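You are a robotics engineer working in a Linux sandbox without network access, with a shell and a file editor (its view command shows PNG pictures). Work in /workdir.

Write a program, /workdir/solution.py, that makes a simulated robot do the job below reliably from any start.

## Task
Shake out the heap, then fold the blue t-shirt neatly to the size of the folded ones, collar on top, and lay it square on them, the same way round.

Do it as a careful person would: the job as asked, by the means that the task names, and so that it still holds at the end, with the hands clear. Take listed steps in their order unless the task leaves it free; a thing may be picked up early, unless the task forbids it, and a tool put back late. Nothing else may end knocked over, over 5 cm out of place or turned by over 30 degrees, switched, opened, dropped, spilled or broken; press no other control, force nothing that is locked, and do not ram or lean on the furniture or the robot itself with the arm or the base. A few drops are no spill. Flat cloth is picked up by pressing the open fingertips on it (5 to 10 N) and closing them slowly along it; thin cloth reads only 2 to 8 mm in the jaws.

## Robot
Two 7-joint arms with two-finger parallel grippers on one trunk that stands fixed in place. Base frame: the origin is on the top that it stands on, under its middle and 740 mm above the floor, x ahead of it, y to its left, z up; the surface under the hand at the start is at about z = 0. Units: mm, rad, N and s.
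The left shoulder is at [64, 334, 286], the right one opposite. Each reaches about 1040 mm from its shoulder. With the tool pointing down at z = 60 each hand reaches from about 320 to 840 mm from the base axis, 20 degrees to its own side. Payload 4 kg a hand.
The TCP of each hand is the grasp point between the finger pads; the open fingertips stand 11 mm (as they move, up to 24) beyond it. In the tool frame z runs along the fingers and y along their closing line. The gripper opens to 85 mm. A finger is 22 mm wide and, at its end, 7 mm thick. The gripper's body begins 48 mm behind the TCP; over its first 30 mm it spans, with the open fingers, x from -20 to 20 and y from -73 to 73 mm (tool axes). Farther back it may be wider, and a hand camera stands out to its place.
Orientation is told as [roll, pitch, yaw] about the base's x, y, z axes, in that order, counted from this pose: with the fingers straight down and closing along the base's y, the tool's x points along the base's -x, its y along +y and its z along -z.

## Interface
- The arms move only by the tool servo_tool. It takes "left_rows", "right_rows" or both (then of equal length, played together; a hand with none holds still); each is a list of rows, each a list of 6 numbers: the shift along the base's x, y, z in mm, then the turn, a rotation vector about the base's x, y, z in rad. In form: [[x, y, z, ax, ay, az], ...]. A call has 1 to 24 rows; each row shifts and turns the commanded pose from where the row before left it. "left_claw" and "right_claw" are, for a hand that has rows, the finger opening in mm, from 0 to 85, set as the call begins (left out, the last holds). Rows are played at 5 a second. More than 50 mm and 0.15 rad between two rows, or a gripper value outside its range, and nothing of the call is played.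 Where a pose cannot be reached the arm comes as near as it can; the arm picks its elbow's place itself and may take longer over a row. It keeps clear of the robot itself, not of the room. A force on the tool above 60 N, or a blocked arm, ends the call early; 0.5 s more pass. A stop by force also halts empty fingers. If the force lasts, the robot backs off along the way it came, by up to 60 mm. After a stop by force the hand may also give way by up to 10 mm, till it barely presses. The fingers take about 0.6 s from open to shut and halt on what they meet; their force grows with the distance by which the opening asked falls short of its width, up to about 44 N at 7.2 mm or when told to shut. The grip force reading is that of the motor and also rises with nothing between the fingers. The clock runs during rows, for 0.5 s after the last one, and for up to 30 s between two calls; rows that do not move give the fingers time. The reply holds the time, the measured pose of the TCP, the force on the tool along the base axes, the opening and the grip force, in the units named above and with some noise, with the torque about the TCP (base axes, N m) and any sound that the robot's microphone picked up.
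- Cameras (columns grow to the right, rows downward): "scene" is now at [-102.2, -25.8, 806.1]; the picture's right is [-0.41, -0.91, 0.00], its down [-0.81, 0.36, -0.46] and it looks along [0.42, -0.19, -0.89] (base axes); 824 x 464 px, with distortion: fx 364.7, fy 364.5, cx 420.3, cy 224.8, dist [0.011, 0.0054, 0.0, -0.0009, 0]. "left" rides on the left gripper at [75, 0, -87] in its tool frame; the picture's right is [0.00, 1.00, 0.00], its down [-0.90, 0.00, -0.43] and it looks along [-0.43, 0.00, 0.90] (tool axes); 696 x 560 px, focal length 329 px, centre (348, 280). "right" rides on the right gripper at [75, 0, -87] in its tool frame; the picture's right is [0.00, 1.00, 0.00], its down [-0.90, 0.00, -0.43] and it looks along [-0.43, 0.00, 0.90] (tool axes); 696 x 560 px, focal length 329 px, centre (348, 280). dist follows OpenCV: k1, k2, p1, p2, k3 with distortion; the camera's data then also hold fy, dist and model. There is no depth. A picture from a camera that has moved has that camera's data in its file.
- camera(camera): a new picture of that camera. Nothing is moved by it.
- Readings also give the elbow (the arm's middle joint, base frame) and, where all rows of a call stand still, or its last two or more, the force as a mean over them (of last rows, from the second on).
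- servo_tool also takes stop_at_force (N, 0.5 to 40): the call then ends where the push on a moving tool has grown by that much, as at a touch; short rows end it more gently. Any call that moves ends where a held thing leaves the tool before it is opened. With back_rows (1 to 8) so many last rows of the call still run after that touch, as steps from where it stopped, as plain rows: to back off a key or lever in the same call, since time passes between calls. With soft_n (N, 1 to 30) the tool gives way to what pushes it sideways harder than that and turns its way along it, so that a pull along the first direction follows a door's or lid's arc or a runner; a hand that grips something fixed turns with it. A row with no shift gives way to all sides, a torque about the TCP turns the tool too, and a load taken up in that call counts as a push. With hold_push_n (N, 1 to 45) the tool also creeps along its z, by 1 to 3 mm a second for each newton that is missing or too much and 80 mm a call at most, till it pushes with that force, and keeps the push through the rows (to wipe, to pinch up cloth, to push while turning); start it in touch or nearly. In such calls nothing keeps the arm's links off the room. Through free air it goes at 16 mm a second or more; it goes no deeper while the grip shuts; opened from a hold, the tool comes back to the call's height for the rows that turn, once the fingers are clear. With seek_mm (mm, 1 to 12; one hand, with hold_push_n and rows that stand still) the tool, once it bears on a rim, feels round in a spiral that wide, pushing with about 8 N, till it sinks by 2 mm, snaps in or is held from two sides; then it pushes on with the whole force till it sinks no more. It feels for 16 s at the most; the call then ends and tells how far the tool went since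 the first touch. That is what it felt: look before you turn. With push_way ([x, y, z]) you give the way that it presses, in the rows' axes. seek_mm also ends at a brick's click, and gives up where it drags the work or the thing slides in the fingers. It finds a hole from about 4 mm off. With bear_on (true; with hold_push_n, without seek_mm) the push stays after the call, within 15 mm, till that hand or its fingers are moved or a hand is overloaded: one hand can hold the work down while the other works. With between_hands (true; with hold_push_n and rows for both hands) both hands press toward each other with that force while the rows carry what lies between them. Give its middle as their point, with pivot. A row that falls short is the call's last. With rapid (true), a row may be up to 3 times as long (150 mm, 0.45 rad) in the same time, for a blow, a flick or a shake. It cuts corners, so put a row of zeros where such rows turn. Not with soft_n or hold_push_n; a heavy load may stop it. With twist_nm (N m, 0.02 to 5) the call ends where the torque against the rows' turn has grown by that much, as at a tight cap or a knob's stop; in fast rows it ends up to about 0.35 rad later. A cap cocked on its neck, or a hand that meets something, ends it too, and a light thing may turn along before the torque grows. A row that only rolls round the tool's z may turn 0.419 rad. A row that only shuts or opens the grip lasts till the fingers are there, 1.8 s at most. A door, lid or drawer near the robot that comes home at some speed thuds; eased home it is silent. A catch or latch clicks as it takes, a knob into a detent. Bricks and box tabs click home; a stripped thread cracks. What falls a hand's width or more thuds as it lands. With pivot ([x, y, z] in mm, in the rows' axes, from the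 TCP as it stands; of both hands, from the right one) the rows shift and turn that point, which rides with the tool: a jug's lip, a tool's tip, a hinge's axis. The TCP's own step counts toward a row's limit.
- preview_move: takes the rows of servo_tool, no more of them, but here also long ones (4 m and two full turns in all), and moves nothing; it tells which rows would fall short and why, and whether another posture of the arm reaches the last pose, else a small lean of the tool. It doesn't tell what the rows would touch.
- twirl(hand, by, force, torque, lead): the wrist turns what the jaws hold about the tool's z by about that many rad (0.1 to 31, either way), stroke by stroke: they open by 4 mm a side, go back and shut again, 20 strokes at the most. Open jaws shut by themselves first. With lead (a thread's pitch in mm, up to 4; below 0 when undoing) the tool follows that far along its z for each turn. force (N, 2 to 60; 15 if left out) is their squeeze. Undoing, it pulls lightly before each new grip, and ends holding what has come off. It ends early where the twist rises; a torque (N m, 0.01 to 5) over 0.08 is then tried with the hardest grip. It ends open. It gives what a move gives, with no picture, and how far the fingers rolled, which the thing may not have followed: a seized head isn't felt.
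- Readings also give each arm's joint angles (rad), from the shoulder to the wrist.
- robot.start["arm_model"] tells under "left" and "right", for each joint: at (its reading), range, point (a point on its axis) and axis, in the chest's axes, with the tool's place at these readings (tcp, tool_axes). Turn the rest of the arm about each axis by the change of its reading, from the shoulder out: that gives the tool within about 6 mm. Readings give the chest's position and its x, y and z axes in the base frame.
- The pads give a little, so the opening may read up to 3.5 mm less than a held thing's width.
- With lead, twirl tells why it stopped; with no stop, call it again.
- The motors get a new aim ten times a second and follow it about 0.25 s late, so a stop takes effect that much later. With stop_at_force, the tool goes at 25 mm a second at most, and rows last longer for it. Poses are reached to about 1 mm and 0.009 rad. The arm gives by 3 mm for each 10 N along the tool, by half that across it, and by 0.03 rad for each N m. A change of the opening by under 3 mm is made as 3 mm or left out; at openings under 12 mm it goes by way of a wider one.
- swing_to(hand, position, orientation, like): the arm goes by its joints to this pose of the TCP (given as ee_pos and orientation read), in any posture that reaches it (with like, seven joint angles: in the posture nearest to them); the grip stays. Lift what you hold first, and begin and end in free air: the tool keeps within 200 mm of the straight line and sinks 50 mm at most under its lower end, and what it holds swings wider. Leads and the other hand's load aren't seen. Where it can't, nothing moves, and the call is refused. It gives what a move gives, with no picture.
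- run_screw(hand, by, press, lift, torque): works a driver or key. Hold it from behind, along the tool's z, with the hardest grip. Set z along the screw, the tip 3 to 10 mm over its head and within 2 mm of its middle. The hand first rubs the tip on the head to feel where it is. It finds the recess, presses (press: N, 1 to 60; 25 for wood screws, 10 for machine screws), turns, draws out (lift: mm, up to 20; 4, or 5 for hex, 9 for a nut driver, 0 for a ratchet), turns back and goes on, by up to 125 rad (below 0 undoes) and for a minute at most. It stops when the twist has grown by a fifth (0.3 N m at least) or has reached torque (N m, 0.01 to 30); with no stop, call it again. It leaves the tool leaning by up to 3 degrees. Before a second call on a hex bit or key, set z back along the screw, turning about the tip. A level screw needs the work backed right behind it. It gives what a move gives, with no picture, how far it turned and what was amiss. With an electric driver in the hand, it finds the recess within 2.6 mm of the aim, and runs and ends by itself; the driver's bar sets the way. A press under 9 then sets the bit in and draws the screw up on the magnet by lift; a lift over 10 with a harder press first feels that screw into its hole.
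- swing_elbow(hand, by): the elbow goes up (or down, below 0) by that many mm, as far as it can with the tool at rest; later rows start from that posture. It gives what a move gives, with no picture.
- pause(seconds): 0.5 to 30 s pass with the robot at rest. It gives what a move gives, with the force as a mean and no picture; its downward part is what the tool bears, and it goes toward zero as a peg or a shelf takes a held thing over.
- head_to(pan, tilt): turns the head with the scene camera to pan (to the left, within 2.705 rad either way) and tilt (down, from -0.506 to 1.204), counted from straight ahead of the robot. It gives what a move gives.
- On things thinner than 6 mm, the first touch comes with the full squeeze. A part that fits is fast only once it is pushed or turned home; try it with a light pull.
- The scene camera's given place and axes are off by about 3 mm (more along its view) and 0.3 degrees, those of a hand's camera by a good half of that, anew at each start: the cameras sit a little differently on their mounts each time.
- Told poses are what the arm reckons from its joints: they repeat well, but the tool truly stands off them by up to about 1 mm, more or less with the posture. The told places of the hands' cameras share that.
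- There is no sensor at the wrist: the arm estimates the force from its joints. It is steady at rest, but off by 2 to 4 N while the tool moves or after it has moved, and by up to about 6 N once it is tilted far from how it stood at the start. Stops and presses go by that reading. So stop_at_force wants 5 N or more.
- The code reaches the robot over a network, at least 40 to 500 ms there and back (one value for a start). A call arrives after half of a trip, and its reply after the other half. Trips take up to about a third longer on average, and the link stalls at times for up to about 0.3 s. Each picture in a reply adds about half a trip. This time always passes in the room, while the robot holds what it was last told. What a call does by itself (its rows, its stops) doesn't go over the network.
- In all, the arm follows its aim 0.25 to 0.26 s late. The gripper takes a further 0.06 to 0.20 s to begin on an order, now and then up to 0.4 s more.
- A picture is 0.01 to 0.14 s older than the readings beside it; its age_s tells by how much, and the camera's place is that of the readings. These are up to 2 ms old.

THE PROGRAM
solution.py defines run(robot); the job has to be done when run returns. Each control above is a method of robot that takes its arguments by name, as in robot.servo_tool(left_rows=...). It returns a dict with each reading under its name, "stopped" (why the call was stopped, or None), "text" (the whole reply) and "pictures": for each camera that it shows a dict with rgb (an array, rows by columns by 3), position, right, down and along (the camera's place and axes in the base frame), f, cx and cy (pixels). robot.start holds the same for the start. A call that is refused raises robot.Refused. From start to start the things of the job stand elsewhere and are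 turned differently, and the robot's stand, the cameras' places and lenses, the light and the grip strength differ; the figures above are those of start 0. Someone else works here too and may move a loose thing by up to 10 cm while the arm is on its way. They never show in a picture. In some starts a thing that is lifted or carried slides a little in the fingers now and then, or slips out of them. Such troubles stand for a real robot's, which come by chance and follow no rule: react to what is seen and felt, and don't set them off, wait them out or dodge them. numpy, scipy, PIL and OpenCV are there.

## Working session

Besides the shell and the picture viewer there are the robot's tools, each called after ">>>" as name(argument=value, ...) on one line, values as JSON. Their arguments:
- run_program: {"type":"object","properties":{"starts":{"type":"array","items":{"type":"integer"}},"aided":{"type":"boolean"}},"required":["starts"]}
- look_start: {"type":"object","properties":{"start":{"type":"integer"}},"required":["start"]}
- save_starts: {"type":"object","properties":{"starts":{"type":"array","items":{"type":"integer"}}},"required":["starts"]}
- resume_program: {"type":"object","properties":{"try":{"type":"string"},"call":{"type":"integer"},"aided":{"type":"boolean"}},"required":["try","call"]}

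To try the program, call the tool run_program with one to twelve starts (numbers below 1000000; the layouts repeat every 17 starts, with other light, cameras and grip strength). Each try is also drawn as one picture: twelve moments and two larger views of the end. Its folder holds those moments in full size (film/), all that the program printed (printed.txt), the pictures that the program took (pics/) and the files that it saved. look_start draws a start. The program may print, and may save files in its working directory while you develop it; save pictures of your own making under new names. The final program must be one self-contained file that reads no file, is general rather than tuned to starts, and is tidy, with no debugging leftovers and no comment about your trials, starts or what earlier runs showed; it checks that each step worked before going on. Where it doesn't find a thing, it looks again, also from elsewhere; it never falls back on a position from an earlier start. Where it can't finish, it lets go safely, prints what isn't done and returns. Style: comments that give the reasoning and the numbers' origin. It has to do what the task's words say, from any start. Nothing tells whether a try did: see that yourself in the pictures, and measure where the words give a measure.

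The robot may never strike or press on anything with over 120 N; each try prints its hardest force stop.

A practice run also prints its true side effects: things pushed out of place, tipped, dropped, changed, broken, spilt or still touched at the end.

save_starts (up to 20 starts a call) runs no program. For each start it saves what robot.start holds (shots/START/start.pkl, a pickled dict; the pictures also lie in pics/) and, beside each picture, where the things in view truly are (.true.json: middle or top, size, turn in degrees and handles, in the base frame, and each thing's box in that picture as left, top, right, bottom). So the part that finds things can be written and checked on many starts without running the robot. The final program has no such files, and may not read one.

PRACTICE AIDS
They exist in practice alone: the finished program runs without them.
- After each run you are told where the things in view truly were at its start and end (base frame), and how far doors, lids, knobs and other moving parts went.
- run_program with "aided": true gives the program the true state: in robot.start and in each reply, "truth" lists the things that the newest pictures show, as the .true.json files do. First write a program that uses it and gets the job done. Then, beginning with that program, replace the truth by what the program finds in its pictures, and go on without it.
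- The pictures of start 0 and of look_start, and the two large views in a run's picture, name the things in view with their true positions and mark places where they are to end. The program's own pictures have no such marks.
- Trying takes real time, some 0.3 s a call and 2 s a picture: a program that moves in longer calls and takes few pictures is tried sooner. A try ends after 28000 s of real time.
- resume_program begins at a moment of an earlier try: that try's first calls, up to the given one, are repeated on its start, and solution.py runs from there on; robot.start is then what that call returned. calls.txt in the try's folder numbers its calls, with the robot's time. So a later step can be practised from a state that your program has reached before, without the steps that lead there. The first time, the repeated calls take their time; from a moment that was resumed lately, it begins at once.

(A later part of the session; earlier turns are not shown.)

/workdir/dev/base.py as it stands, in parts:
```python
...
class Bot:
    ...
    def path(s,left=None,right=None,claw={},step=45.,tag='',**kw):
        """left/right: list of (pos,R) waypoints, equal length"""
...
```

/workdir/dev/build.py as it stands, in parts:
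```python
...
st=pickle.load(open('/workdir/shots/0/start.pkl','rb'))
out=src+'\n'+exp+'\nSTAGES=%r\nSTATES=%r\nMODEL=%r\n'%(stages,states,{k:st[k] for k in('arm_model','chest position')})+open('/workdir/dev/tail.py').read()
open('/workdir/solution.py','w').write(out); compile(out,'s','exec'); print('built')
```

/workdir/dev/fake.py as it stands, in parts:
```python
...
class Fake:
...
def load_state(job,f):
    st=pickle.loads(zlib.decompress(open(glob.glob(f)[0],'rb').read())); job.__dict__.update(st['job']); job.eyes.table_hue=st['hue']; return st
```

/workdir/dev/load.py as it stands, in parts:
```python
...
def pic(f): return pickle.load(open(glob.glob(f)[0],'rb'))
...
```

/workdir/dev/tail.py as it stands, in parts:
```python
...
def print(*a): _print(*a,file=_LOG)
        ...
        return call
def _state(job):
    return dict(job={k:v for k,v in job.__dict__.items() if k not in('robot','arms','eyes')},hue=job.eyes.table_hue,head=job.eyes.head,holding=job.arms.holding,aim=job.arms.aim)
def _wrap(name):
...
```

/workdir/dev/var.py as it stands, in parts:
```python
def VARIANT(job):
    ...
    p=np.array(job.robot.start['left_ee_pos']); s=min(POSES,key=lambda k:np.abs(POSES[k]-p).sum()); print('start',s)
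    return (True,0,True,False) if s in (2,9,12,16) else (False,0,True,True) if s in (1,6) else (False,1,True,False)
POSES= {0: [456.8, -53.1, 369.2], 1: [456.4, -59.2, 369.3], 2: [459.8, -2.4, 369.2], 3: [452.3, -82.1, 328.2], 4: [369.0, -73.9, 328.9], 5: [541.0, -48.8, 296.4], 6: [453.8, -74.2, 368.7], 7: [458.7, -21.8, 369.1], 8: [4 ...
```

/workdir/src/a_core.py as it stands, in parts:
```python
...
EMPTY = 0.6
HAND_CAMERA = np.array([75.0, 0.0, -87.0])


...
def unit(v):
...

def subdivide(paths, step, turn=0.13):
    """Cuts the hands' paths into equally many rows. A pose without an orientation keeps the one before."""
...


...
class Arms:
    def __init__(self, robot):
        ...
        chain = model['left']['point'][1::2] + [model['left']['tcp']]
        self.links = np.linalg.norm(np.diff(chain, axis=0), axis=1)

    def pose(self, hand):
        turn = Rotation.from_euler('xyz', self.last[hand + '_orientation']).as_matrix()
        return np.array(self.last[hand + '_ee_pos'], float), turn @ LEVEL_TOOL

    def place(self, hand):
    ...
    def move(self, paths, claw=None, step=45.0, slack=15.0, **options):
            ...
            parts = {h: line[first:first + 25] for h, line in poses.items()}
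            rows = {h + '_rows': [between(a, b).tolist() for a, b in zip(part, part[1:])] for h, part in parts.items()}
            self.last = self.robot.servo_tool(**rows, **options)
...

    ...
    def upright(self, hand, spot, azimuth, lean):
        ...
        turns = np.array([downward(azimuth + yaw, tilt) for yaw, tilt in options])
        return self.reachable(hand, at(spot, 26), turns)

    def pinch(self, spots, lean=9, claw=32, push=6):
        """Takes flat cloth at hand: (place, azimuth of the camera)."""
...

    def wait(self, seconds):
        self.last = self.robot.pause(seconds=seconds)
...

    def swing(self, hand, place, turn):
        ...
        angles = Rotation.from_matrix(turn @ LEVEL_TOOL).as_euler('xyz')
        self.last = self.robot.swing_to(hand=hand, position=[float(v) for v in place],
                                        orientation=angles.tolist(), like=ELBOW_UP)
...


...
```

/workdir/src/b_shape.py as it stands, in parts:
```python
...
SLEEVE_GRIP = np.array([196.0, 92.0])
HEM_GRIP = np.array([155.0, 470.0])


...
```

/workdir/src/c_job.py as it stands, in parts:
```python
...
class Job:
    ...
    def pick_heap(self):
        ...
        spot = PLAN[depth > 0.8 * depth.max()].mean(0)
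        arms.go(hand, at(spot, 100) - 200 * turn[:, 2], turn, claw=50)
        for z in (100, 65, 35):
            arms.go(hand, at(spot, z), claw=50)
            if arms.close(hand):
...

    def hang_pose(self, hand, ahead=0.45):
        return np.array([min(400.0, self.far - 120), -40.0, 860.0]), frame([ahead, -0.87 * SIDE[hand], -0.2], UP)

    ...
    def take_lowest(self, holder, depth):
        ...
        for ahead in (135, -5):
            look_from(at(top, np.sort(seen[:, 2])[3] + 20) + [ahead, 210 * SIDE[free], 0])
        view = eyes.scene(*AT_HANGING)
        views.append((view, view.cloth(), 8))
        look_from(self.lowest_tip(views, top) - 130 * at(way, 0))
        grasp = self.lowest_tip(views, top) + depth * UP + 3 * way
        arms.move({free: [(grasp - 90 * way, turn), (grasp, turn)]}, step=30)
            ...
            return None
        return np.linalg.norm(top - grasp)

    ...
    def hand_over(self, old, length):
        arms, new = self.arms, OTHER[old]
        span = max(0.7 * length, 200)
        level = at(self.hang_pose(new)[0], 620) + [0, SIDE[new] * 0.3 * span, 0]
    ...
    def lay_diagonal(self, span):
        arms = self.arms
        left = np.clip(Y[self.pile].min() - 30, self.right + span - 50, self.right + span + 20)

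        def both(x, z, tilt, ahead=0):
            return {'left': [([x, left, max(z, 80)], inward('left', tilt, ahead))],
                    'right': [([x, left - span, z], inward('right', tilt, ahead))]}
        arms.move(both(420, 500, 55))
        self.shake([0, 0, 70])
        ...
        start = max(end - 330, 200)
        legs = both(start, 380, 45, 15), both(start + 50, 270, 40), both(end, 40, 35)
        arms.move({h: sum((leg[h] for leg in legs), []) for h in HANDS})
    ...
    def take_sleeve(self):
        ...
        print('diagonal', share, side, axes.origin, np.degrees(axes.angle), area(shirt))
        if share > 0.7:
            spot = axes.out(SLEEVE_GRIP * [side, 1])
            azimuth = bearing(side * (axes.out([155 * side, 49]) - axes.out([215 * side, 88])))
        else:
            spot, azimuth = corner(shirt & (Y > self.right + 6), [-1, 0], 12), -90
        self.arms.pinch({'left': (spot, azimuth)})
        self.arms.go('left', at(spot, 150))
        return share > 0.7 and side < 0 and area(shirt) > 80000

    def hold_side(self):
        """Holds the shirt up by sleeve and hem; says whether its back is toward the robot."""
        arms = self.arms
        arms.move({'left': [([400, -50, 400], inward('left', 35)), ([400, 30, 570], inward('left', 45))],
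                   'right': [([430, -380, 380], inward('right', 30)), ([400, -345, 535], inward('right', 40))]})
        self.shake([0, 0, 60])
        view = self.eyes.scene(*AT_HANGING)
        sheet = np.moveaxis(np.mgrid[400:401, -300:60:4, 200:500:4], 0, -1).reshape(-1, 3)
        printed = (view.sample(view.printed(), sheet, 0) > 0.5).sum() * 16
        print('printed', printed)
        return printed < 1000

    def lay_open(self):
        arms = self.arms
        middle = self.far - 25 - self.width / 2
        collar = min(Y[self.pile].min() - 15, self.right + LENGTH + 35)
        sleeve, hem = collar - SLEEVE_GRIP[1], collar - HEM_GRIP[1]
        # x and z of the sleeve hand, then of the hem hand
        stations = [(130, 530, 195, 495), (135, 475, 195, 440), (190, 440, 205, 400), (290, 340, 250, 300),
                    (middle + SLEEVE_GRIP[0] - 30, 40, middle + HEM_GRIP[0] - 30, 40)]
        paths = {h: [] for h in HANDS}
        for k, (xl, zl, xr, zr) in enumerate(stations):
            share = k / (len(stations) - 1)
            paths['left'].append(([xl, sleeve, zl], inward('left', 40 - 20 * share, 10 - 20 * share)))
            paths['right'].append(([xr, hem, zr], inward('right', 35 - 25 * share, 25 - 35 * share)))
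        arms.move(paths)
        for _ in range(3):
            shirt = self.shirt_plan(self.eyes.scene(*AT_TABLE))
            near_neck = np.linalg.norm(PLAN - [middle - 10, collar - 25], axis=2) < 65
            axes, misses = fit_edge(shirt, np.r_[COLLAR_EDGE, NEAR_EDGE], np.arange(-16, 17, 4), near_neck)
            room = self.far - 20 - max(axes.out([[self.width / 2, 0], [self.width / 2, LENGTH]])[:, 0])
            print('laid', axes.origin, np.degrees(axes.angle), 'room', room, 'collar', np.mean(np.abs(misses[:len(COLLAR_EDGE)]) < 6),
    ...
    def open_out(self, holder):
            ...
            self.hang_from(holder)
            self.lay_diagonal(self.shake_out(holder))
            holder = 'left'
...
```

View /tmp/a.png

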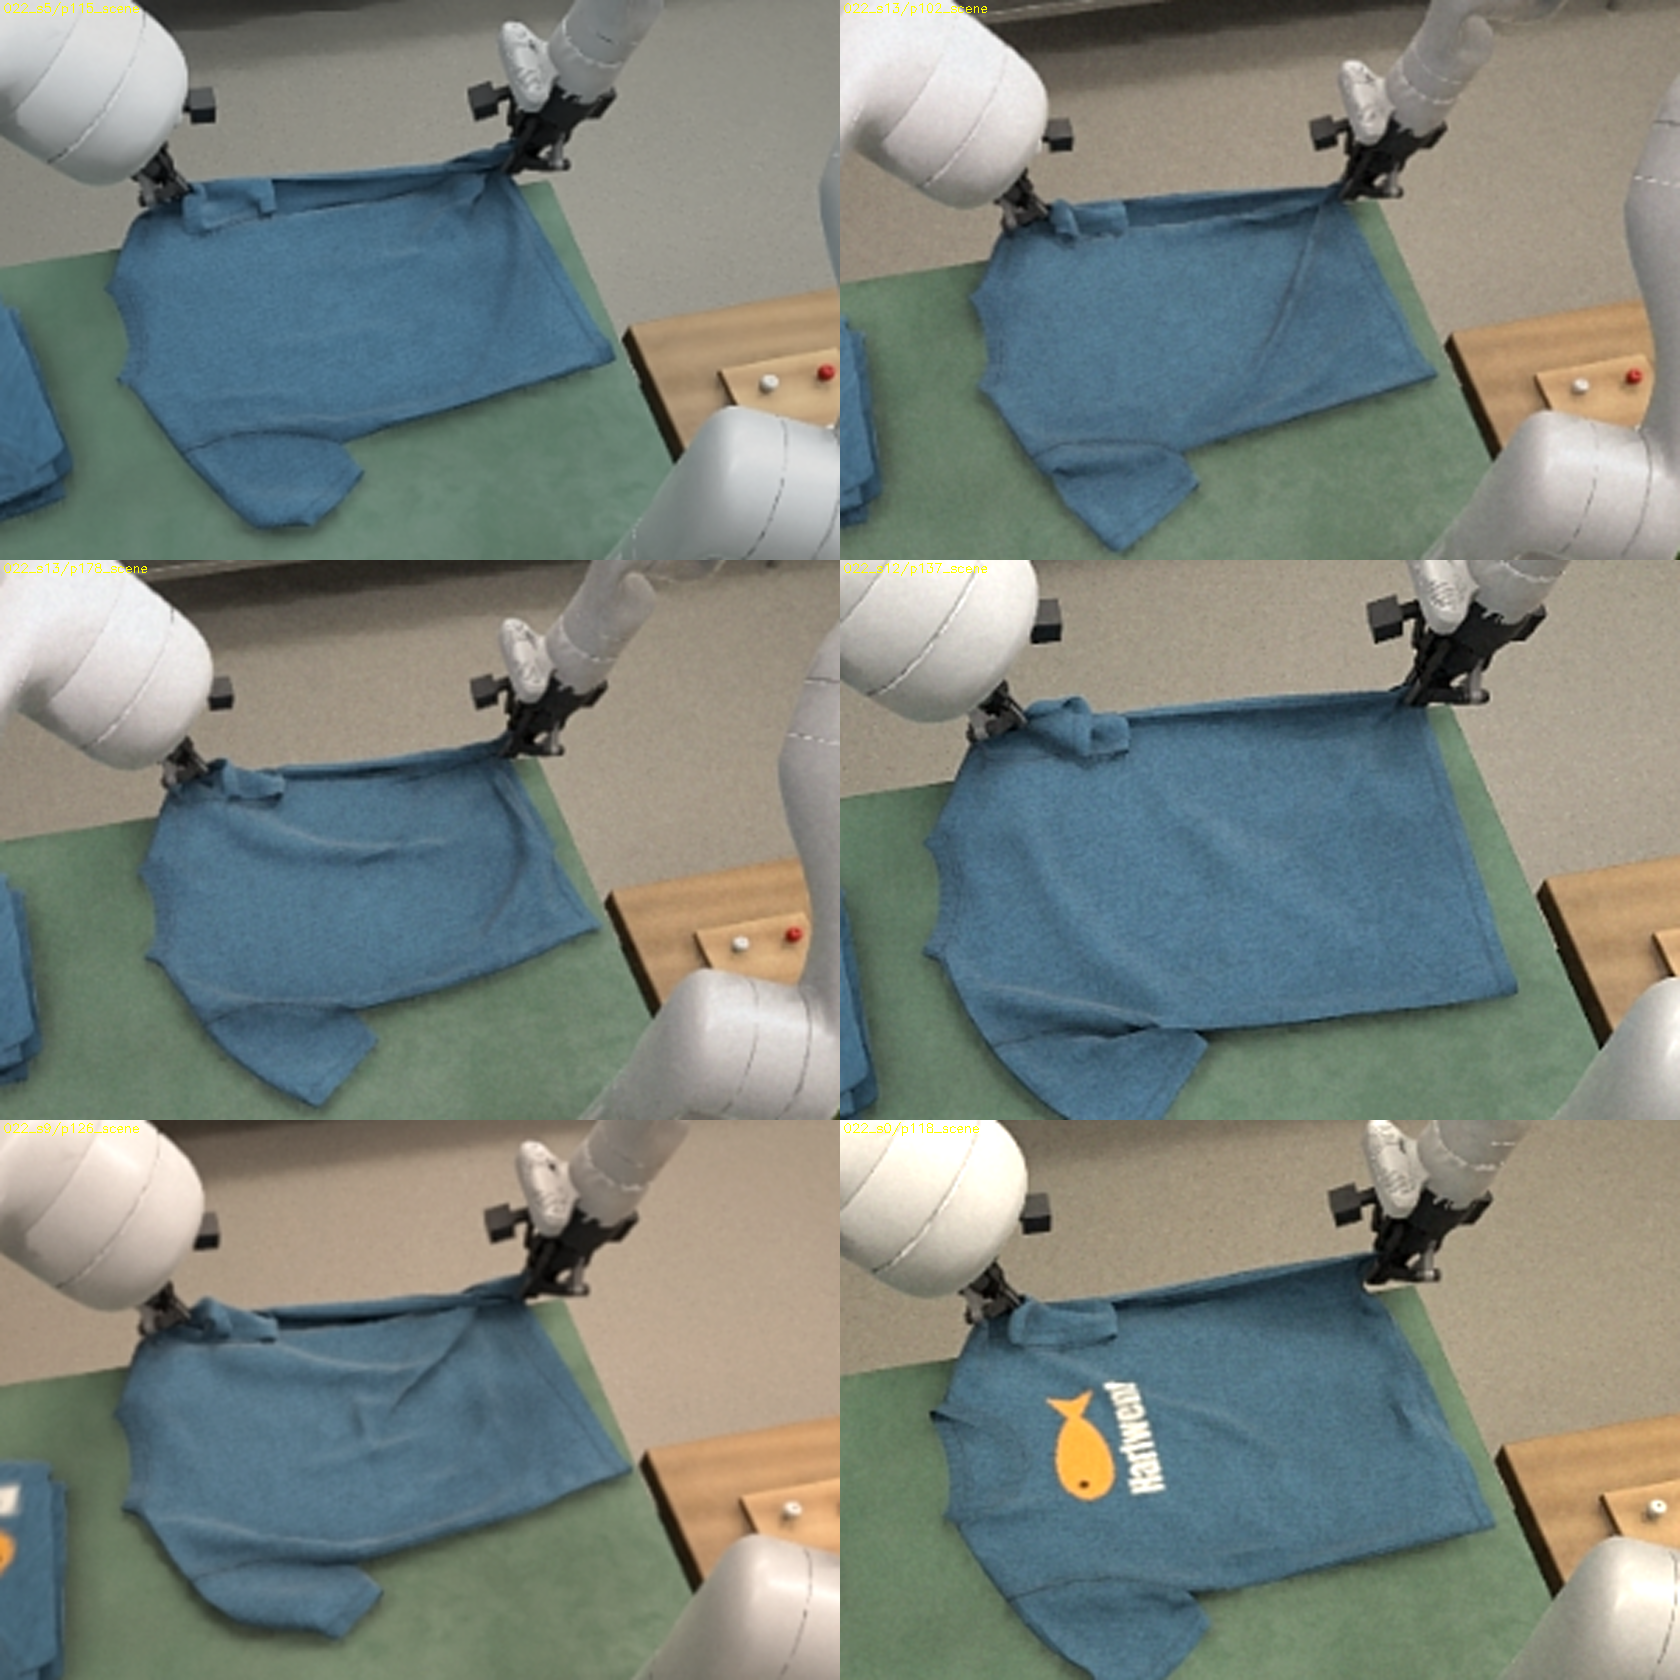

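View /tmp/b.png

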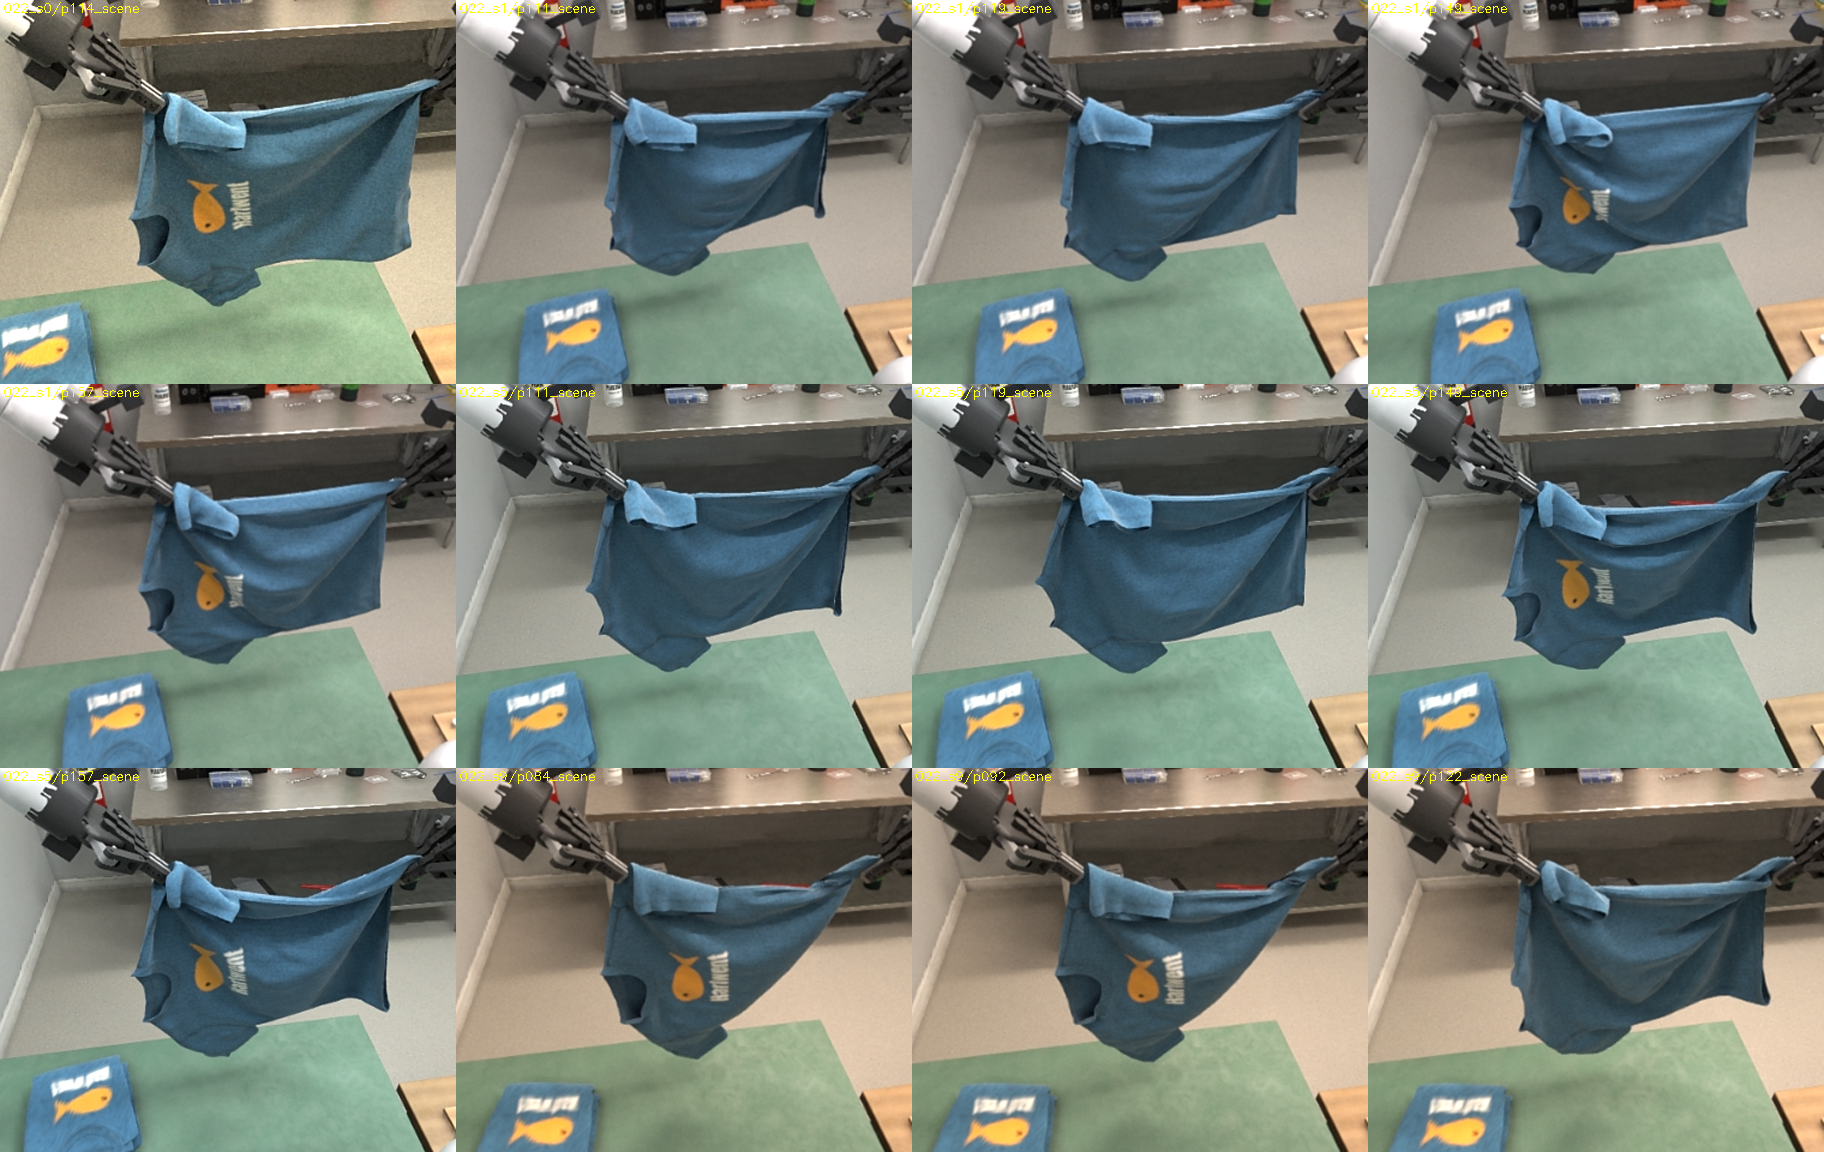

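```bash
cd /workdir; rm -rf dev/src_v2; cp -r src dev/src_v2; python3 - <<'E'
s=open('src/a_core.py').read()
s=s.replace("HAND_CAMERA = np.array([75.0, 0.0, -87.0])\n","TIP = 24.0\nHAND_CAMERA = np.array([75.0, 0.0, -87.0 - TIP])\n")
s=s.replace('''def subdivide(paths''','''def tcp(pose):
    return pose[0] - TIP * pose[1][:, 2], pose[1]


def subdivide(paths''')
s=s.replace("self.links = np.linalg.norm(np.diff(chain, axis=0), axis=1)","self.links = np.linalg.norm(np.diff(chain, axis=0), axis=1) + [0, 0, TIP]")
s=s.replace('''        turn = Rotation.from_euler('xyz', self.last[hand + '_orientation']).as_matrix()
        return np.array(self.last[hand + '_ee_pos'], float), turn @ LEVEL_TOOL
''','''        turn = Rotation.from_euler('xyz', self.last[hand + '_orientation']).as_matrix() @ LEVEL_TOOL
        return self.last[hand + '_ee_pos'] + TIP * turn[:, 2], turn
''')
s=s.replace("[between(a, b).tolist() for a, b in zip(part, part[1:])] for h, part in parts.items()}","[between(tcp(a), tcp(b)).tolist() for a, b in zip(part, part[1:])]\n                    for h, part in parts.items()}")
s=s.replace("position=[float(v) for v in place],","position=tcp((place, turn))[0].tolist(),")
s=s.replace("at(spot, 26), turns)","at(spot, 3), turns)")
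old=s[s.index("    def pinch(self"):s.index("    def wait(self")]
new='''    def pinch(self, spots, middle, lean=9, stack=0):
        """Takes flat cloth at hand: (place, azimuth of the camera). After a miss it tries nearer to middle."""
        spots = dict(spots)
        for claw, push in ((32, 6), (40, 8), (48, 10)):
            turns = {h: self.upright(h, p, azimuth, lean) for h, (p, azimuth) in spots.items()}
            low = {h: stack + 3 + 11 * abs(turn[2, 0]) for h, turn in turns.items()}
            self.move({h: [(at(p, low[h] + z), turns[h]) for z in (80, 32, 14, 0)] for h, (p, _) in spots.items()}, claw=claw)
            self.still(spots, 3, hold_push_n=push, push_way=[0, 0, -1])
            self.still(spots, 3, claw=0, hold_push_n=push, push_way=[0, 0, -1])
            self.holding |= {h for h in spots if self.has_cloth(h)}
            spots = {h: (p + 7 * unit(middle - p), azimuth) for h, (p, azimuth) in spots.items() if h not in self.holding}
            if not spots:
                return
            self.move({h: [(self.place(h) + 60 * UP, None)] for h in spots})
        raise Trouble('the cloth could not be pinched')

'''
s=s.replace(old,new)
open('src/a_core.py','w').write(s)

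s=open('src/b_shape.py').read()
s=s.replace("HEM_GRIP = np.array([155.0, 470.0])\n","")
open('src/b_shape.py','w').write(s)

s=open('src/c_job.py').read()
s=s.replace('''        for z in (100, 65, 35):
            arms.go(hand, at(spot, z), claw=50)''','''        for z in (80, 45, 15):
            arms.go(hand, at(spot, z), claw=50)''').replace("arms.go(hand, at(spot, 100) - 200 * turn[:, 2], turn, claw=50)","arms.go(hand, at(spot, 80) - 200 * turn[:, 2], turn, claw=50)")
s=s.replace("[ahead, 210 * SIDE[free], 0]","[ahead, 190 * SIDE[free], 0]").replace("- 130 * at(way, 0))","- 105 * at(way, 0))").replace("depth * UP + 3 * way","depth * UP + (TIP + 3) * way")
s=s.replace("return np.linalg.norm(top - grasp)","return top[2] - grasp[2]")
s=s.replace("-40.0, 860.0])","-40.0, 855.0])")
s=s.replace("span = max(0.7 * length, 200)","span = max(0.7 * length, 200) - 40")
s=s.replace("self.lay_diagonal(self.shake_out(holder))","self.lay_diagonal(self.shake_out(holder) - 22)")
s=s.replace("left = np.clip(Y[self.pile].min() - 30, self.right + span - 50, self.right + span + 20)","left = np.clip(Y[self.pile].min() - 45, self.right + span - 35, self.right + span + 35)")
s=s.replace("max(z, 80)]","max(z, 60)]").replace("both(420, 500, 55)","both(420, 485, 55)").replace("both(start, 380, 45, 15), both(start + 50, 270, 40), both(end, 40, 35)","both(start, 365, 45, 15), both(start + 50, 250, 40), both(end, 20, 35)")
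head=s[:s.index("        if share > 0.7:\n            spot = axes.out(SLEEVE")]
s=head+'''        if share > 0.7:
            spot = axes.out(SLEEVE_GRIP * [side, 1])
            azimuth = bearing(axes.out([215 * side, 88]) - axes.out([155 * side, 49]))
        else:
            spot, azimuth = corner(shirt & (Y > self.right + 6), [-1, 0], 12), -90
        if azimuth > 0:
            self.arms.go('left', at(spot, 250) + [150, 100, 0], downward(10))
        self.arms.pinch({'left': (spot, azimuth)}, PLAN[shirt].mean(0), lean=9 if azimuth < 0 else -9)
        self.arms.go('left', at(spot, 130))
        if azimuth > 0:
            self.arms.go('left', at(spot, 300) + [150, 0, 0], downward(0))
        return share > 0.7 and side < 0 and area(shirt) > 95000

    def hold_side(self, grips):
        """Holds the shirt up by sleeve and hem, and shakes it."""
        rise, span = (grips['left'] - grips['right']) * [1, -1]
        self.arms.move({h: [(at(self.arms.place(h), 330) * [0, 1, 1] + [400, 0, (h == 'left') * rise], inward(h, 30)),
                            ([400, -335 + (h == 'left') * span, 500 + (h == 'left') * rise], inward(h, 40))] for h in HANDS})
        self.shake([0, 0, 60])
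        self.eyes.scene(*AT_HANGING)

    def lay_side(self, grips):
        arms = self.arms
        collar = min(Y[self.pile].min() - 15, self.right + LENGTH + 35)
        nearest = {'left': 85, 'right': 185}
        paths = {}
        for h, (u, v) in grips.items():
            drop = u + OUTLINE[:, 0].max()
            stations = [(95 + s, drop - s) for s in (-30, 20, 90, 200, drop - 16)]
            paths[h] = [([max(x, nearest[h]), collar - v, z], inward(h, 15 + z / 20, z / 20 - 10)) for x, z in stations]
        arms.move(paths)
        return self.laid(np.array([390, collar - 25]))

    def laid(self, neck):
        view = self.eyes.scene(*AT_TABLE)
        shirt = self.shirt_plan(view)
        axes, misses = fit_edge(shirt, np.r_[COLLAR_EDGE, NEAR_EDGE], np.arange(-16, 17, 4), np.linalg.norm(PLAN - neck, axis=2) < 75)
        printed = area((view.plan(view.printed()) > 0.5) & shirt)
        print('laid', axes.origin, np.degrees(axes.angle), 'print', printed, 'collar', np.mean(np.abs(misses[:len(COLLAR_EDGE)]) < 6),
              'near', misses[len(COLLAR_EDGE):][::5].round(), 'grips', [axes.into(self.arms.place(h)[:2]) for h in HANDS])
        return axes, np.percentile(np.abs(misses[len(COLLAR_EDGE):]), 90), printed > 1500

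    def pull_straight(self, axes):
        """Drags the laid shirt out as far as the table allows, and square to it."""
        arms = self.arms
        ends = axes.out([[0, 0], [0, LENGTH]])[:, 0]
        goal = Axes([max(self.far - 22 - self.width / 2, ends.max() + 5), axes.origin[1]], 0)
        arms.move({h: [(at(goal.out(axes.into(arms.place(h)[:2])), 16), None)] for h in HANDS})
        return self.laid(goal.out(OUTLINE[0]))

    def take_near_side(self, axes, lean):
        """Pinches the near sleeve and hem corner; gives where on the shirt the fingertips hold it."""
        shirt = self.shirt_plan(self.eyes.scene(*AT_TABLE)) & (Y > self.right + 4) & (X > 130)
        v = axes.into(PLAN)[..., 1]
        spots = {'left': corner(shirt & (v < 260), -axes.u - 0.3 * axes.v, 11),
                 'right': corner(shirt & (v > 300), -axes.u + axes.v, 12)}
        self.arms.pinch({h: (spots[h], bearing(SIDE[h] * axes.v)) for h in HANDS}, axes.out([0, 300]), lean)
        grips = {h: axes.into(self.arms.place(h)[:2]) * [-1, 1] - [16, 0] for h in HANDS}
        print('near', grips)
        return grips

    def turn_over(self, axes):
        arms = self.arms
        arms.move({h: [(at(arms.place(h), 60), None), ([self.far - 45, arms.place(h)[1], 50], None)] for h in HANDS})
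        self.let_go(HANDS, 50)
        return self.take_near_side(axes, 21)

    def fold_side(self, axes, grips, side):
        """Carries the held sleeve and hem corner over the crease on that side of u."""
        arms, paths = self.arms, {}
        for h, (u, v) in grips.items():
            flap = u - self.width / 2 + TAPER
            start, v = axes.into(arms.place(h)[:2])
            land = side * (u - 2 * flap + 8)
            lean = -np.degrees(np.arcsin(arms.pose(h)[1][1, 2])) * SIDE[h]
            paths[h] = [(at(axes.out([start + k * (land - start), v]), 14 + lift * flap),
                         inward(h, lean, (5 if side > 0 else 35) * k))
                        for k, lift in ((0.2, 0.45), (0.5, 0.7), (0.8, 0.45), (1.0, 0.0))]
        arms.move(paths, step=30)
        self.outline(axes)
        self.let_go(HANDS)

    def outline(self, axes):
        shirt = self.shirt_plan(self.eyes.scene(*AT_TABLE), 8)
        u, v = axes.into(PLAN[shirt]).T
        rows = np.arange(v.min() + 15, v.max() - 8, 30)
        sides = np.array([(r.min(), r.max()) for r in (u[np.abs(v - k) < 3] for k in rows)])
        print('outline v', v.min().round(), v.max().round(), '\\n   near', sides[:, 0].round(), '\\n   far ', sides[:, 1].round())
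        return shirt, rows, sides

    def let_go(self, hands, claw=28):
        arms = self.arms
        arms.open(hands, claw)
        arms.move({h: [(arms.place(h) - 30 * arms.pose(h)[1][:, 2], None), (arms.place(h) + 130 * UP, None)]
                   for h in hands})

    def strip_axes(self, axes):
        shirt, rows, sides = self.outline(axes)
        slope, offset = np.polyfit(rows[2:], sides[2:].mean(1), 1)
        top = rows[0] - 15
        return shirt, Axes(axes.out([offset + slope * top, top]), axes.angle + np.arctan(slope))

    def end_corners(self, shirt, axes, sign, inset):
        """Spots in the two corners at the end of v that sign names; inset is along u, then along v."""
        u, v = axes.into(PLAN[shirt]).T
        end = (sign * v).max()
        band = u[np.abs(sign * v - end + 45) < 8]
        spots = {}
        for hand, across in (('left', band.min() + inset[0]), ('right', band.max() - inset[0])):
            edge = min((sign * v)[np.abs(u - across - k) < 3].max() for k in (-10, 10))
            spots[hand] = np.array([across, sign * (edge - inset[1])])
        print('corners', spots)
        return spots

    def fold_half(self, axes, collar_over):
        arms = self.arms
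        self.park()
        self.look_down(axes.out([0, 200]))
        shirt, axes = self.strip_axes(axes)
        sign = -1 if collar_over else 1
        spots = self.end_corners(shirt, axes, sign, (20, 12))
        arms.pinch({h: (axes.out(spots[h]), bearing(SIDE[h] * axes.v)) for h in HANDS}, axes.out([0, 240]), 15, 3)
        turns = {h: arms.pose(h)[1] for h in HANDS}
        fold = self.length + 9
        arc = [(0.08, 0.25), (0.25, 0.6), (0.5, 0.85), (0.8, 0.5), (1.0, 0.0)]
        arms.move({h: [(at(axes.out([u, v + k * (2 * (fold - v) + sign * 25)]), 22 + lift * abs(fold - v)), turns[h]) for k, lift in arc]
                   for h, (u, v) in spots.items()})
        self.outline(axes)
        self.let_go(HANDS)
        self.park()
        return axes

    def transfer(self, axes, sign):
        arms, goal = self.arms, self.goal
        self.look_down(axes.out([0, 240 - 120 * sign]))
        shirt = self.outline(axes)[0]
        spots = self.end_corners(shirt, axes, sign, (28, 12))
        arms.pinch({h: (axes.out(spots[h]), bearing(SIDE[h] * axes.u)) for h in HANDS}, axes.out([0, 240 - 120 * sign]), 27, 5)
        across = (arms.place('right') - arms.place('left')) * [0.5, 0.5, 0]
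        turns = {h: arms.pose(h)[1] for h in HANDS}
        hang = self.height + self.length - 15
        first, last = max(-15, (175 - goal.origin[0]) / goal.v[0]), self.length - 15
        turned = np.radians(bearing(-goal.u) - bearing(across))
        lifted = (arms.place('left') + across)[:2] - sign * 60 * axes.v
        stations = [(lifted, 110, 0, 0), (lifted, hang + 30, 0, 0)]
        stations += [(lifted + k * (goal.out([0, 370 - goal.origin[0]]) - lifted), hang + 40, k, 15 * k) for k in (0.25, 0.5, 0.75, 1)]
        stations += [(goal.out([0, first]), hang + 15, 1, 30), (goal.out([0, last]), self.height + 12, 1, 30)]
        paths = {h: [] for h in HANDS}
        for middle, z, k, lean in stations:
            spin = Rotation.from_rotvec(at(goal.u, 0) * np.radians(lean)) * Rotation.from_rotvec(UP * k * turned)
            for h in HANDS:
                paths[h].append((at(middle, z) - SIDE[h] * spin.apply(across) * [1, 1, 0], spin.as_matrix() @ turns[h]))
        arms.move({h: path[:-2] for h, path in paths.items()})
        self.eyes.scene(0.35, 0.95)
        arms.move({h: path[-2:-1] for h, path in paths.items()}, step=25)
        self.eyes.scene(0.35, 0.95)
        arms.move({h: path[-1:] for h, path in paths.items()}, step=25)
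        self.eyes.scene(0.35, 0.95)
        self.let_go(HANDS)
        self.park()
        self.eyes.scene(*AT_TABLE)
        self.look_down(goal.out([0, 120]))

    def open_out(self, holder):
        while self.arms.last['time_s'] < 260:
            self.hang_from(holder)
            self.lay_diagonal(self.shake_out(holder) - 22)
            holder = 'left'
            if not self.take_sleeve():
                continue
            grips = {'left': np.array([180.0, 100.0]), 'right': np.array([140.0, 460.0])}
            for turns in range(5):
                self.hold_side(grips)
                axes, miss, front = self.lay_side(grips)
                if miss > 45:
                    self.hold_side(grips)
                    break
                if turns and not front:
                    axes, miss, front = self.pull_straight(axes)
                    return axes, grips
                grips = self.turn_over(axes)
        raise Trouble('the shirt would not come round')


TAPER = 6


def run(robot):
    job = Job(robot)
    job.survey()
    axes, grips = job.open_out(job.pick_heap())
    job.fold_side(axes, grips, 1)
    job.outline(axes)
    job.fold_side(axes, job.take_near_side(axes, 9), -1)
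    collar_over = VARIANT(job)
    job.transfer(job.fold_half(axes, collar_over), -1 if collar_over else 1)
'''
open('src/c_job.py','w').write(s)

t=open('dev/tail.py').read()
t=t.replace("def _state(job):\n    return dict(job={k:v for k,v in job.__dict__.items()","def _pack(x): return ('AXES',x.origin,x.angle) if isinstance(x,Axes) else x\ndef _unpack(x): return Axes(*x[1:]) if isinstance(x,tuple) and isinstance(x[0],str) and x[0]=='AXES' else x\ndef _state(job):\n    return dict(job={k:_pack(v) for k,v in job.__dict__.items()")
t=t.replace("job.__dict__.update(st['job'])","job.__dict__.update({k:_unpack(v) for k,v in st['job'].items()})")
open('dev/tail.py','w').write(t)
t=open('dev/fake.py').read()
t=t.replace("job.__dict__.update(st['job'])","job.__dict__.update({k:Axes(*v[1:]) if isinstance(v,tuple) and isinstance(v[0],str) else v for k,v in st['job'].items()})")
open('dev/fake.py','w').write(t)
t=open('dev/var.py').read()
t=t.replace("return (True,0,True,False) if s in (2,9,12,16) else (False,0,True,True) if s in (1,6) else (False,1,True,False)","return s not in (1,9,13)")
open('dev/var.py','w').write(t)
E
echo "survey pick_heap take_lowest hand_over lay_diagonal take_sleeve hold_side lay_side pull_straight turn_over take_near_side fold_side fold_half transfer" > dev/stages.txt
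cat > /tmp/t.py <<'E'
exec(open('/workdir/dev/fake.py').read())
def P(s,n): return View(pic(f'/workdir/runs/022_start{s}/p{n:03d}*'),None)
for s in (12,3):
    print('------',s)
    job=Job(Fake(s)); job.robot.verbose=False; a=job.arms
    seq=iter(sorted(glob.glob(f'/workdir/runs/022_start{s}/p*.pkl')))
    job.robot.camera=lambda camera:{'pictures':{camera:pic(next(seq))}}
    job.survey()
    def show(st,n):
        job.robot.camera=lambda camera:{'pictures':{camera:pic(f'/workdir/runs/022_start{st}/p{n:03d}*')}}
    a.go('left',[230,-200,250],frame([0.1,-0.5,-0.85],UP))
    for st,n in ((5,49),(2,52),(5,103)):
        job.hang_from('left'); a.go('right',[400,-40,330],frame([-0.3,1,0.05],UP)); a.holding=set(HANDS)
        job.lay_diagonal(500); show(st if s==12 else 3,n if s==12 else 216); print(job.take_sleeve())
    grips = {'left': np.array([180.0, 100.0]), 'right': np.array([140.0, 460.0])}
    show(s,137 if s==12 else 228)
    for k in range(2):
        print('hold'); job.hold_side(grips); print('lay'); axes,miss,front=job.lay_side(grips); print(miss,front)
        if k==0: print('turn'); grips=job.turn_over(axes)
    job.pull_straight(axes); print('far'); job.fold_side(axes,grips,1); g=job.take_near_side(axes,9); print('near'); job.fold_side(axes,g,-1)
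    for co in (True,False):
        if s==3: job.far=556
        show(12,153); print('half',co); ax=job.fold_half(axes,co)
        show(*((12,165) if co else (13,206))); job.transfer(ax,-1 if co else 1)
E
python3 /tmp/t.py 2>&1 | grep -vE "^(outline|   near|   far)" | cut -c1-190
```

```text
------ 12
table 556.0 -434.0 fill [0.9 0.8] [(array([347., 236.]), array([220., 250.]), np.float64(1.5707963267948966)), (array([ 253.5, -217. ]), array([177.3, 228.7]), np.float64(0.8921338648832708)
pile [346.5 244. ] 2.2025983333587646 210.84706115722656 237.830078125 43.0 0.9218891443486018 [33.7 -7.1]
diagonal 0.9882352941176471 1 [ 275.9 -325.5] 136.39958179508193 121664.0
   l 17 [ 197. -120.   28.] fingers [  4. -15. -99.] q [ 1.3  0.7 -0.   1.9 -0.   0.4 -3. ] sw 1 gap 258 LIMIT [7] e 0.00
   l 3 [ 197. -120.   28.] fingers [  4. -15. -99.] q [ 1.3  0.7 -0.   1.9 -0.   0.4 -3. ] sw 1 gap 263 LIMIT [7] e 0.00
   l 3 [ 197. -120.   28.] fingers [  4. -15. -99.] q [ 1.3  0.7 -0.   1.9 -0.   0.4 -3. ] sw 1 gap 263 LIMIT [7] e 0.00
   l 3 [ 197. -120.  154.] fingers [  4. -15. -99.] q [ 1.3  0.5  0.   1.8 -0.   0.7 -3.1] sw 0 gap 259 LIMIT [7] e 0.00
False
diagonal 1.0 1 [ 265.5 -321.4] 134.29948845218024 135348.0
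   l 17 [ 194. -113.   28.] fingers [  3. -15. -99.] q [ 1.2  0.7 -0.   2.   0.   0.3 -3.1] sw 2 gap 263 LIMIT [7] e 0.00
   l 3 [ 194. -113.   28.] fingers [  3. -15. -99.] q [ 1.2  0.7 -0.   2.   0.   0.3 -3.1] sw 2 gap 268 LIMIT [7] e 0.00
   l 3 [ 194. -113.   28.] fingers [  3. -15. -99.] q [ 1.2  0.7 -0.   2.   0.   0.3 -3.1] sw 2 gap 268 LIMIT [7] e 0.00
   l 3 [ 194. -113.  154.] fingers [  3. -15. -99.] q [ 1.2  0.4 -0.1  1.9  0.   0.7 -3. ] sw 2 gap 264 LIMIT [7] e 0.00
False
diagonal 1.0 -1 [269.4 -22.2] 51.41873200864615 122588.0
True
hold
lay
   r 24 [ 391. -389.  136.] fingers [  7.  35. -93.] q [-1.   0.5 -0.7  2.1 -0.1  0.7  2. ] sw -19 gap 157 LIMIT [6] e 0.01
laid [443.2  76.3] -4.143344421944704 print 0.0 collar 0.8313253012048193 near [-2. -0.  0. -1. -1.  1. -0.  0. -1. -3. -3. -2. -3. -3. -3.] grips [array([94.6, 90.7]), array([ 80.6, 452.6])
2.9413662 False
turn
near {'left': array([227.3, 146.3]), 'right': array([133.5, 463.6])}
hold
lay
   r 24 [ 357. -394.  165.] fingers [  5.  38. -93.] q [-1.1  0.4 -0.7  2.1 -0.2  0.9  2.1] sw -16 gap 122 LIMIT [6] e 0.00
laid [443.2  76.3] -4.143344421944704 print 0.0 collar 0.8313253012048193 near [-2. -0.  0. -1. -1.  1. -0.  0. -1. -3. -3. -2. -3. -3. -3.] grips [array([145.1, 133.5]), array([ 74.4, 456.7
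2.9413662 False
laid [443.2  76.3] -4.143344421944704 print 0.0 collar 0.8313253012048193 near [-2. -0.  0. -1. -1.  1. -0.  0. -1. -3. -3. -2. -3. -3. -3.] grips [array([159.3, 122.3]), array([112.1, 449.8
far
near {'left': array([227.3, 146.3]), 'right': array([133.5, 463.6])}
near
   l 4 [467. -68. 164.] fingers [-57. -13. -81.] q [-2.4 -1.2 -2.4  0.6 -1.   2.   1.2] sw -40 gap 265 LIMIT [6] e 0.00
half True
corners {'left': array([-71.2,  36.2]), 'right': array([78.7, 33.3])}
corners {'left': array([-72.2, 332.4]), 'right': array([101.7, 334.5])}
   l 24 [372. 343. 327.] fingers [-21. -46. -86.] q [ 0.1  0.3  0.7  1.6 -0.5  1.7  2.1] sw -13 gap 88 LIMIT [] e 0.00
   r 24 [379. 147. 326.] fingers [-25.  44. -86.] q [ 0.5  0.6 -0.5  1.2 -0.3  1.2  0.8] sw -17 gap 88 LIMIT [] e 0.00
half False
corners {'left': array([-84. , 468.8]), 'right': array([ 83.7, 451.9])}
corners {'left': array([-55.4, 203.9]), 'right': array([ 51.9, 171.5])}
   l 16 [ 366. -120.   34.] fingers [ 45.  -5. -89.] q [ 1.4  0.8  0.3  1.8  0.6  0.4 -1.7] sw -10 gap 69 LIMIT [] e 0.00
   r 16 [ 497. -102.   34.] fingers [-45.   5. -89.] q [ 0.1  1.1 -0.6  1.2  0.3  1.4  2.4] sw -34 gap 69 LIMIT [] e 0.00
   l 3 [ 366. -120.   34.] fingers [ 45.  -5. -89.] q [ 1.4  0.8  0.3  1.8  0.6  0.4 -1.7] sw -10 gap 81 LIMIT [] e 0.00
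   r 3 [ 497. -102.   34.] fingers [-45.   5. -89.] q [ 0.1  1.1 -0.6  1.2  0.3  1.4  2.4] sw -34 gap 81 LIMIT [] e 0.00
   l 3 [ 366. -120.   34.] fingers [ 45.  -5. -89.] q [ 1.4  0.8  0.3  1.8  0.6  0.4 -1.7] sw -10 gap 81 LIMIT [] e 0.00
   r 3 [ 497. -102.   34.] fingers [-45.   5. -89.] q [ 0.1  1.1 -0.6  1.2  0.3  1.4  2.4] sw -34 gap 81 LIMIT [] e 0.00
   l 24 [376. 312. 326.] fingers [-34. -45. -83.] q [ 0.3  0.4  0.8  1.6 -0.5  1.8  2.3] sw -19 gap 68 LIMIT [] e 0.00
   r 24 [375. 179. 327.] fingers [-12.  43. -89.] q [ 0.6  0.5 -0.4  1.2 -0.2  1.1  0.4] sw -15 gap 68 LIMIT [] e 0.00
   l 7 [221. 306. 298.] fingers [-54. -46. -71.] q [ 0.3  0.3  0.8  2.  -0.3  1.8  2.3] sw -13 gap 81 LIMIT [] e 0.00
   r 7 [220. 173. 301.] fingers [-35.  42. -84.] q [ 0.6  0.5 -0.5  1.5 -0.4  1.   0.3] sw -15 gap 81 LIMIT [] e 0.00
   l 14 [458. 315.  72.] fingers [-54. -46. -71.] q [ 0.1  1.1  0.6  1.4 -0.7  1.7  2.4] sw -30 gap 81 LIMIT [] e 0.00
   r 14 [458. 182.  75.] fingers [-35.  42. -84.] q [ 0.5  1.1 -0.4  1.1 -0.3  1.1  0.6] sw -22 gap 81 LIMIT [] e 0.00
   l 1 [458. 315.  72.] fingers [-54. -46. -71.] q [ 0.1  1.1  0.6  1.4 -0.7  1.7  2.4] sw -30 gap 81 LIMIT [] e 0.00
   r 1 [458. 182.  75.] fingers [-35.  42. -84.] q [ 0.5  1.1 -0.4  1.1 -0.3  1.1  0.6] sw -22 gap 81 LIMIT [] e 0.00
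   l 4 [458. 315. 202.] fingers [-54. -46. -71.] q [ 0.1  0.9  0.7  1.3 -0.6  1.9  2.3] sw -29 gap 81 LIMIT [] e 0.00
   r 4 [458. 182. 205.] fingers [-35.  42. -84.] q [ 0.5  0.9 -0.4  0.9 -0.3  1.3  0.5] sw -21 gap 81 LIMIT [] e 0.00
------ 3
table 500.0 -388.0 fill [0.9 0.7] [(array([270., 374.]), array([220., 252.]), np.float64(1.5707963267948966)), (array([ 183.1, -180.4]), array([160.4, 224.4]), np.float64(0.6923343985787929)
pile [278. 387.] -1.4033418597069752e-14 218.0 252.0 25.0 0.9535394635392904 [ 35.4 -12.3]
diagonal 0.9529411764705882 -1 [282.4  92.2] 44.3175389762604 101324.0
True
diagonal 0.9529411764705882 -1 [282.4  92.2] 44.3175389762604 101324.0
True
diagonal 0.9529411764705882 -1 [282.4  92.2] 44.3175389762604 101324.0
True
hold
lay
   r 24 [ 391. -343.  136.] fingers [  7.  35. -93.] q [-0.8  0.4 -0.6  2.1 -0.2  0.7  2. ] sw -16 gap 212 LIMIT [6] e 0.01
laid [376.  108.8] 1.2030369494440176 print 9136.0 collar 0.8674698795180723 near [-5. -4. -0.  1.  2.  1.  0. -1.  8.  7.  6.  5.  3. -0. -1.] grips [array([153.2,  87. ]), array([105.6, 44
6.872684 True
turn
near {'left': array([215.5, 136.8]), 'right': array([131.4, 473.2])}
hold
lay
   r 24 [ 397. -356.  122.] fingers [  8.  34. -94.] q [-0.9  0.5 -0.6  2.1 -0.2  0.6  2. ] sw -17 gap 181 LIMIT [6] e 0.00
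laid [376.  108.8] 1.2030369494440176 print 9136.0 collar 0.8674698795180723 near [-5. -4. -0.  1.  2.  1.  0. -1.  8.  7.  6.  5.  3. -0. -1.] grips [array([187.9, 124.6]), array([ 96.7, 45
6.872684 True
laid [376.  108.8] 1.2030369494440176 print 9136.0 collar 0.8674698795180723 near [-5. -4. -0.  1.  2.  1.  0. -1.  8.  7.  6.  5.  3. -0. -1.] grips [array([200.3, 128.8]), array([102. , 46
far
near {'left': array([215.6, 136.8]), 'right': array([131.4, 473.2])}
near
half True
corners {'left': array([-72.5,  42.2]), 'right': array([81.7, 40. ])}
corners {'left': array([-74.8, 336.2]), 'right': array([102.6, 341.1])}
   l 24 [358. 341. 324.] fingers [ -5. -43. -90.] q [ 0.4  0.1  1.   1.8 -0.5  1.6  1.9] sw -10 gap 90 LIMIT [] e 0.00
   r 24 [413. 152. 322.] fingers [-32.  43. -84.] q [ 0.4  0.7 -0.5  1.  -0.2  1.4  1.1] sw -22 gap 90 LIMIT [] e 0.00
half False
corners {'left': array([-87.2, 476.9]), 'right': array([ 85.9, 462.2])}
corners {'left': array([-57.1, 215.7]), 'right': array([ 58.1, 181.4])}
   l 16 [ 364. -124.   34.] fingers [ 45.  -5. -89.] q [ 1.4  0.8  0.2  1.8  0.6  0.4 -1.7] sw -9 gap 76 LIMIT [] e 0.00
   r 16 [ 503. -104.   34.] fingers [-45.   5. -89.] q [ 0.1  1.2 -0.6  1.1  0.3  1.4  2.4] sw -34 gap 76 LIMIT [] e 0.00
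   l 3 [ 364. -124.   34.] fingers [ 45.  -5. -89.] q [ 1.4  0.8  0.2  1.8  0.6  0.4 -1.7] sw -9 gap 89 LIMIT [] e 0.00
   r 3 [ 503. -104.   34.] fingers [-45.   5. -89.] q [ 0.1  1.2 -0.6  1.1  0.3  1.4  2.4] sw -34 gap 89 LIMIT [] e 0.00
   l 3 [ 364. -124.   34.] fingers [ 45.  -5. -89.] q [ 1.4  0.8  0.2  1.8  0.6  0.4 -1.7] sw -9 gap 89 LIMIT [] e 0.00
   r 3 [ 503. -104.   34.] fingers [-45.   5. -89.] q [ 0.1  1.2 -0.6  1.1  0.3  1.4  2.4] sw -34 gap 89 LIMIT [] e 0.00
   l 24 [379. 458. 322.] fingers [-36. -44. -83.] q [-0.   0.6  1.   1.4 -0.5  2.   2.8] sw -33 gap 77 LIMIT [6] e 0.00
   r 24 [373. 316. 323.] fingers [-11.  44. -89.] q [ 0.9  0.8 -0.3  0.7 -0.1  1.3  0.2] sw -17 gap 77 LIMIT [] e 0.00
   l 8 [188. 458. 294.] fingers [-56. -44. -71.] q [ 0.   0.5  1.   1.8 -0.1  1.8  2.9] sw -27 gap 89 LIMIT [] e 0.00
   r 8 [183. 316. 297.] fingers [-33.  44. -84.] q [ 0.9  0.7 -0.4  1.1 -0.2  1.   0. ] sw -18 gap 89 LIMIT [] e 0.00
   l 13 [399. 458.  54.] fingers [-56. -44. -71.] q [-0.1  1.1  0.8  1.4 -0.6  1.7  2.7] sw -39 gap 89 LIMIT [] e 0.00
   r 13 [394. 316.  57.] fingers [-33.  44. -84.] q [ 0.7  1.2 -0.4  0.8 -0.2  1.   0.4] sw -24 gap 89 LIMIT [] e 0.00
   l 1 [399. 458.  54.] fingers [-56. -44. -71.] q [-0.1  1.1  0.8  1.4 -0.6  1.7  2.7] sw -39 gap 89 LIMIT [] e 0.00
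   r 1 [394. 316.  57.] fingers [-33.  44. -84.] q [ 0.7  1.2 -0.4  0.8 -0.2  1.   0.4] sw -24 gap 89 LIMIT [] e 0.00
   l 4 [399. 458. 184.] fingers [-56. -44. -71.] q [-0.1  0.9  0.8  1.3 -0.5  1.9  2.7] sw -37 gap 89 LIMIT [] e 0.00
   r 4 [394. 316. 187.] fingers [-33.  44. -84.] q [ 0.7  1.1 -0.4  0.7 -0.2  1.3  0.3] sw -23 gap 89 LIMIT [] e 0.00
```

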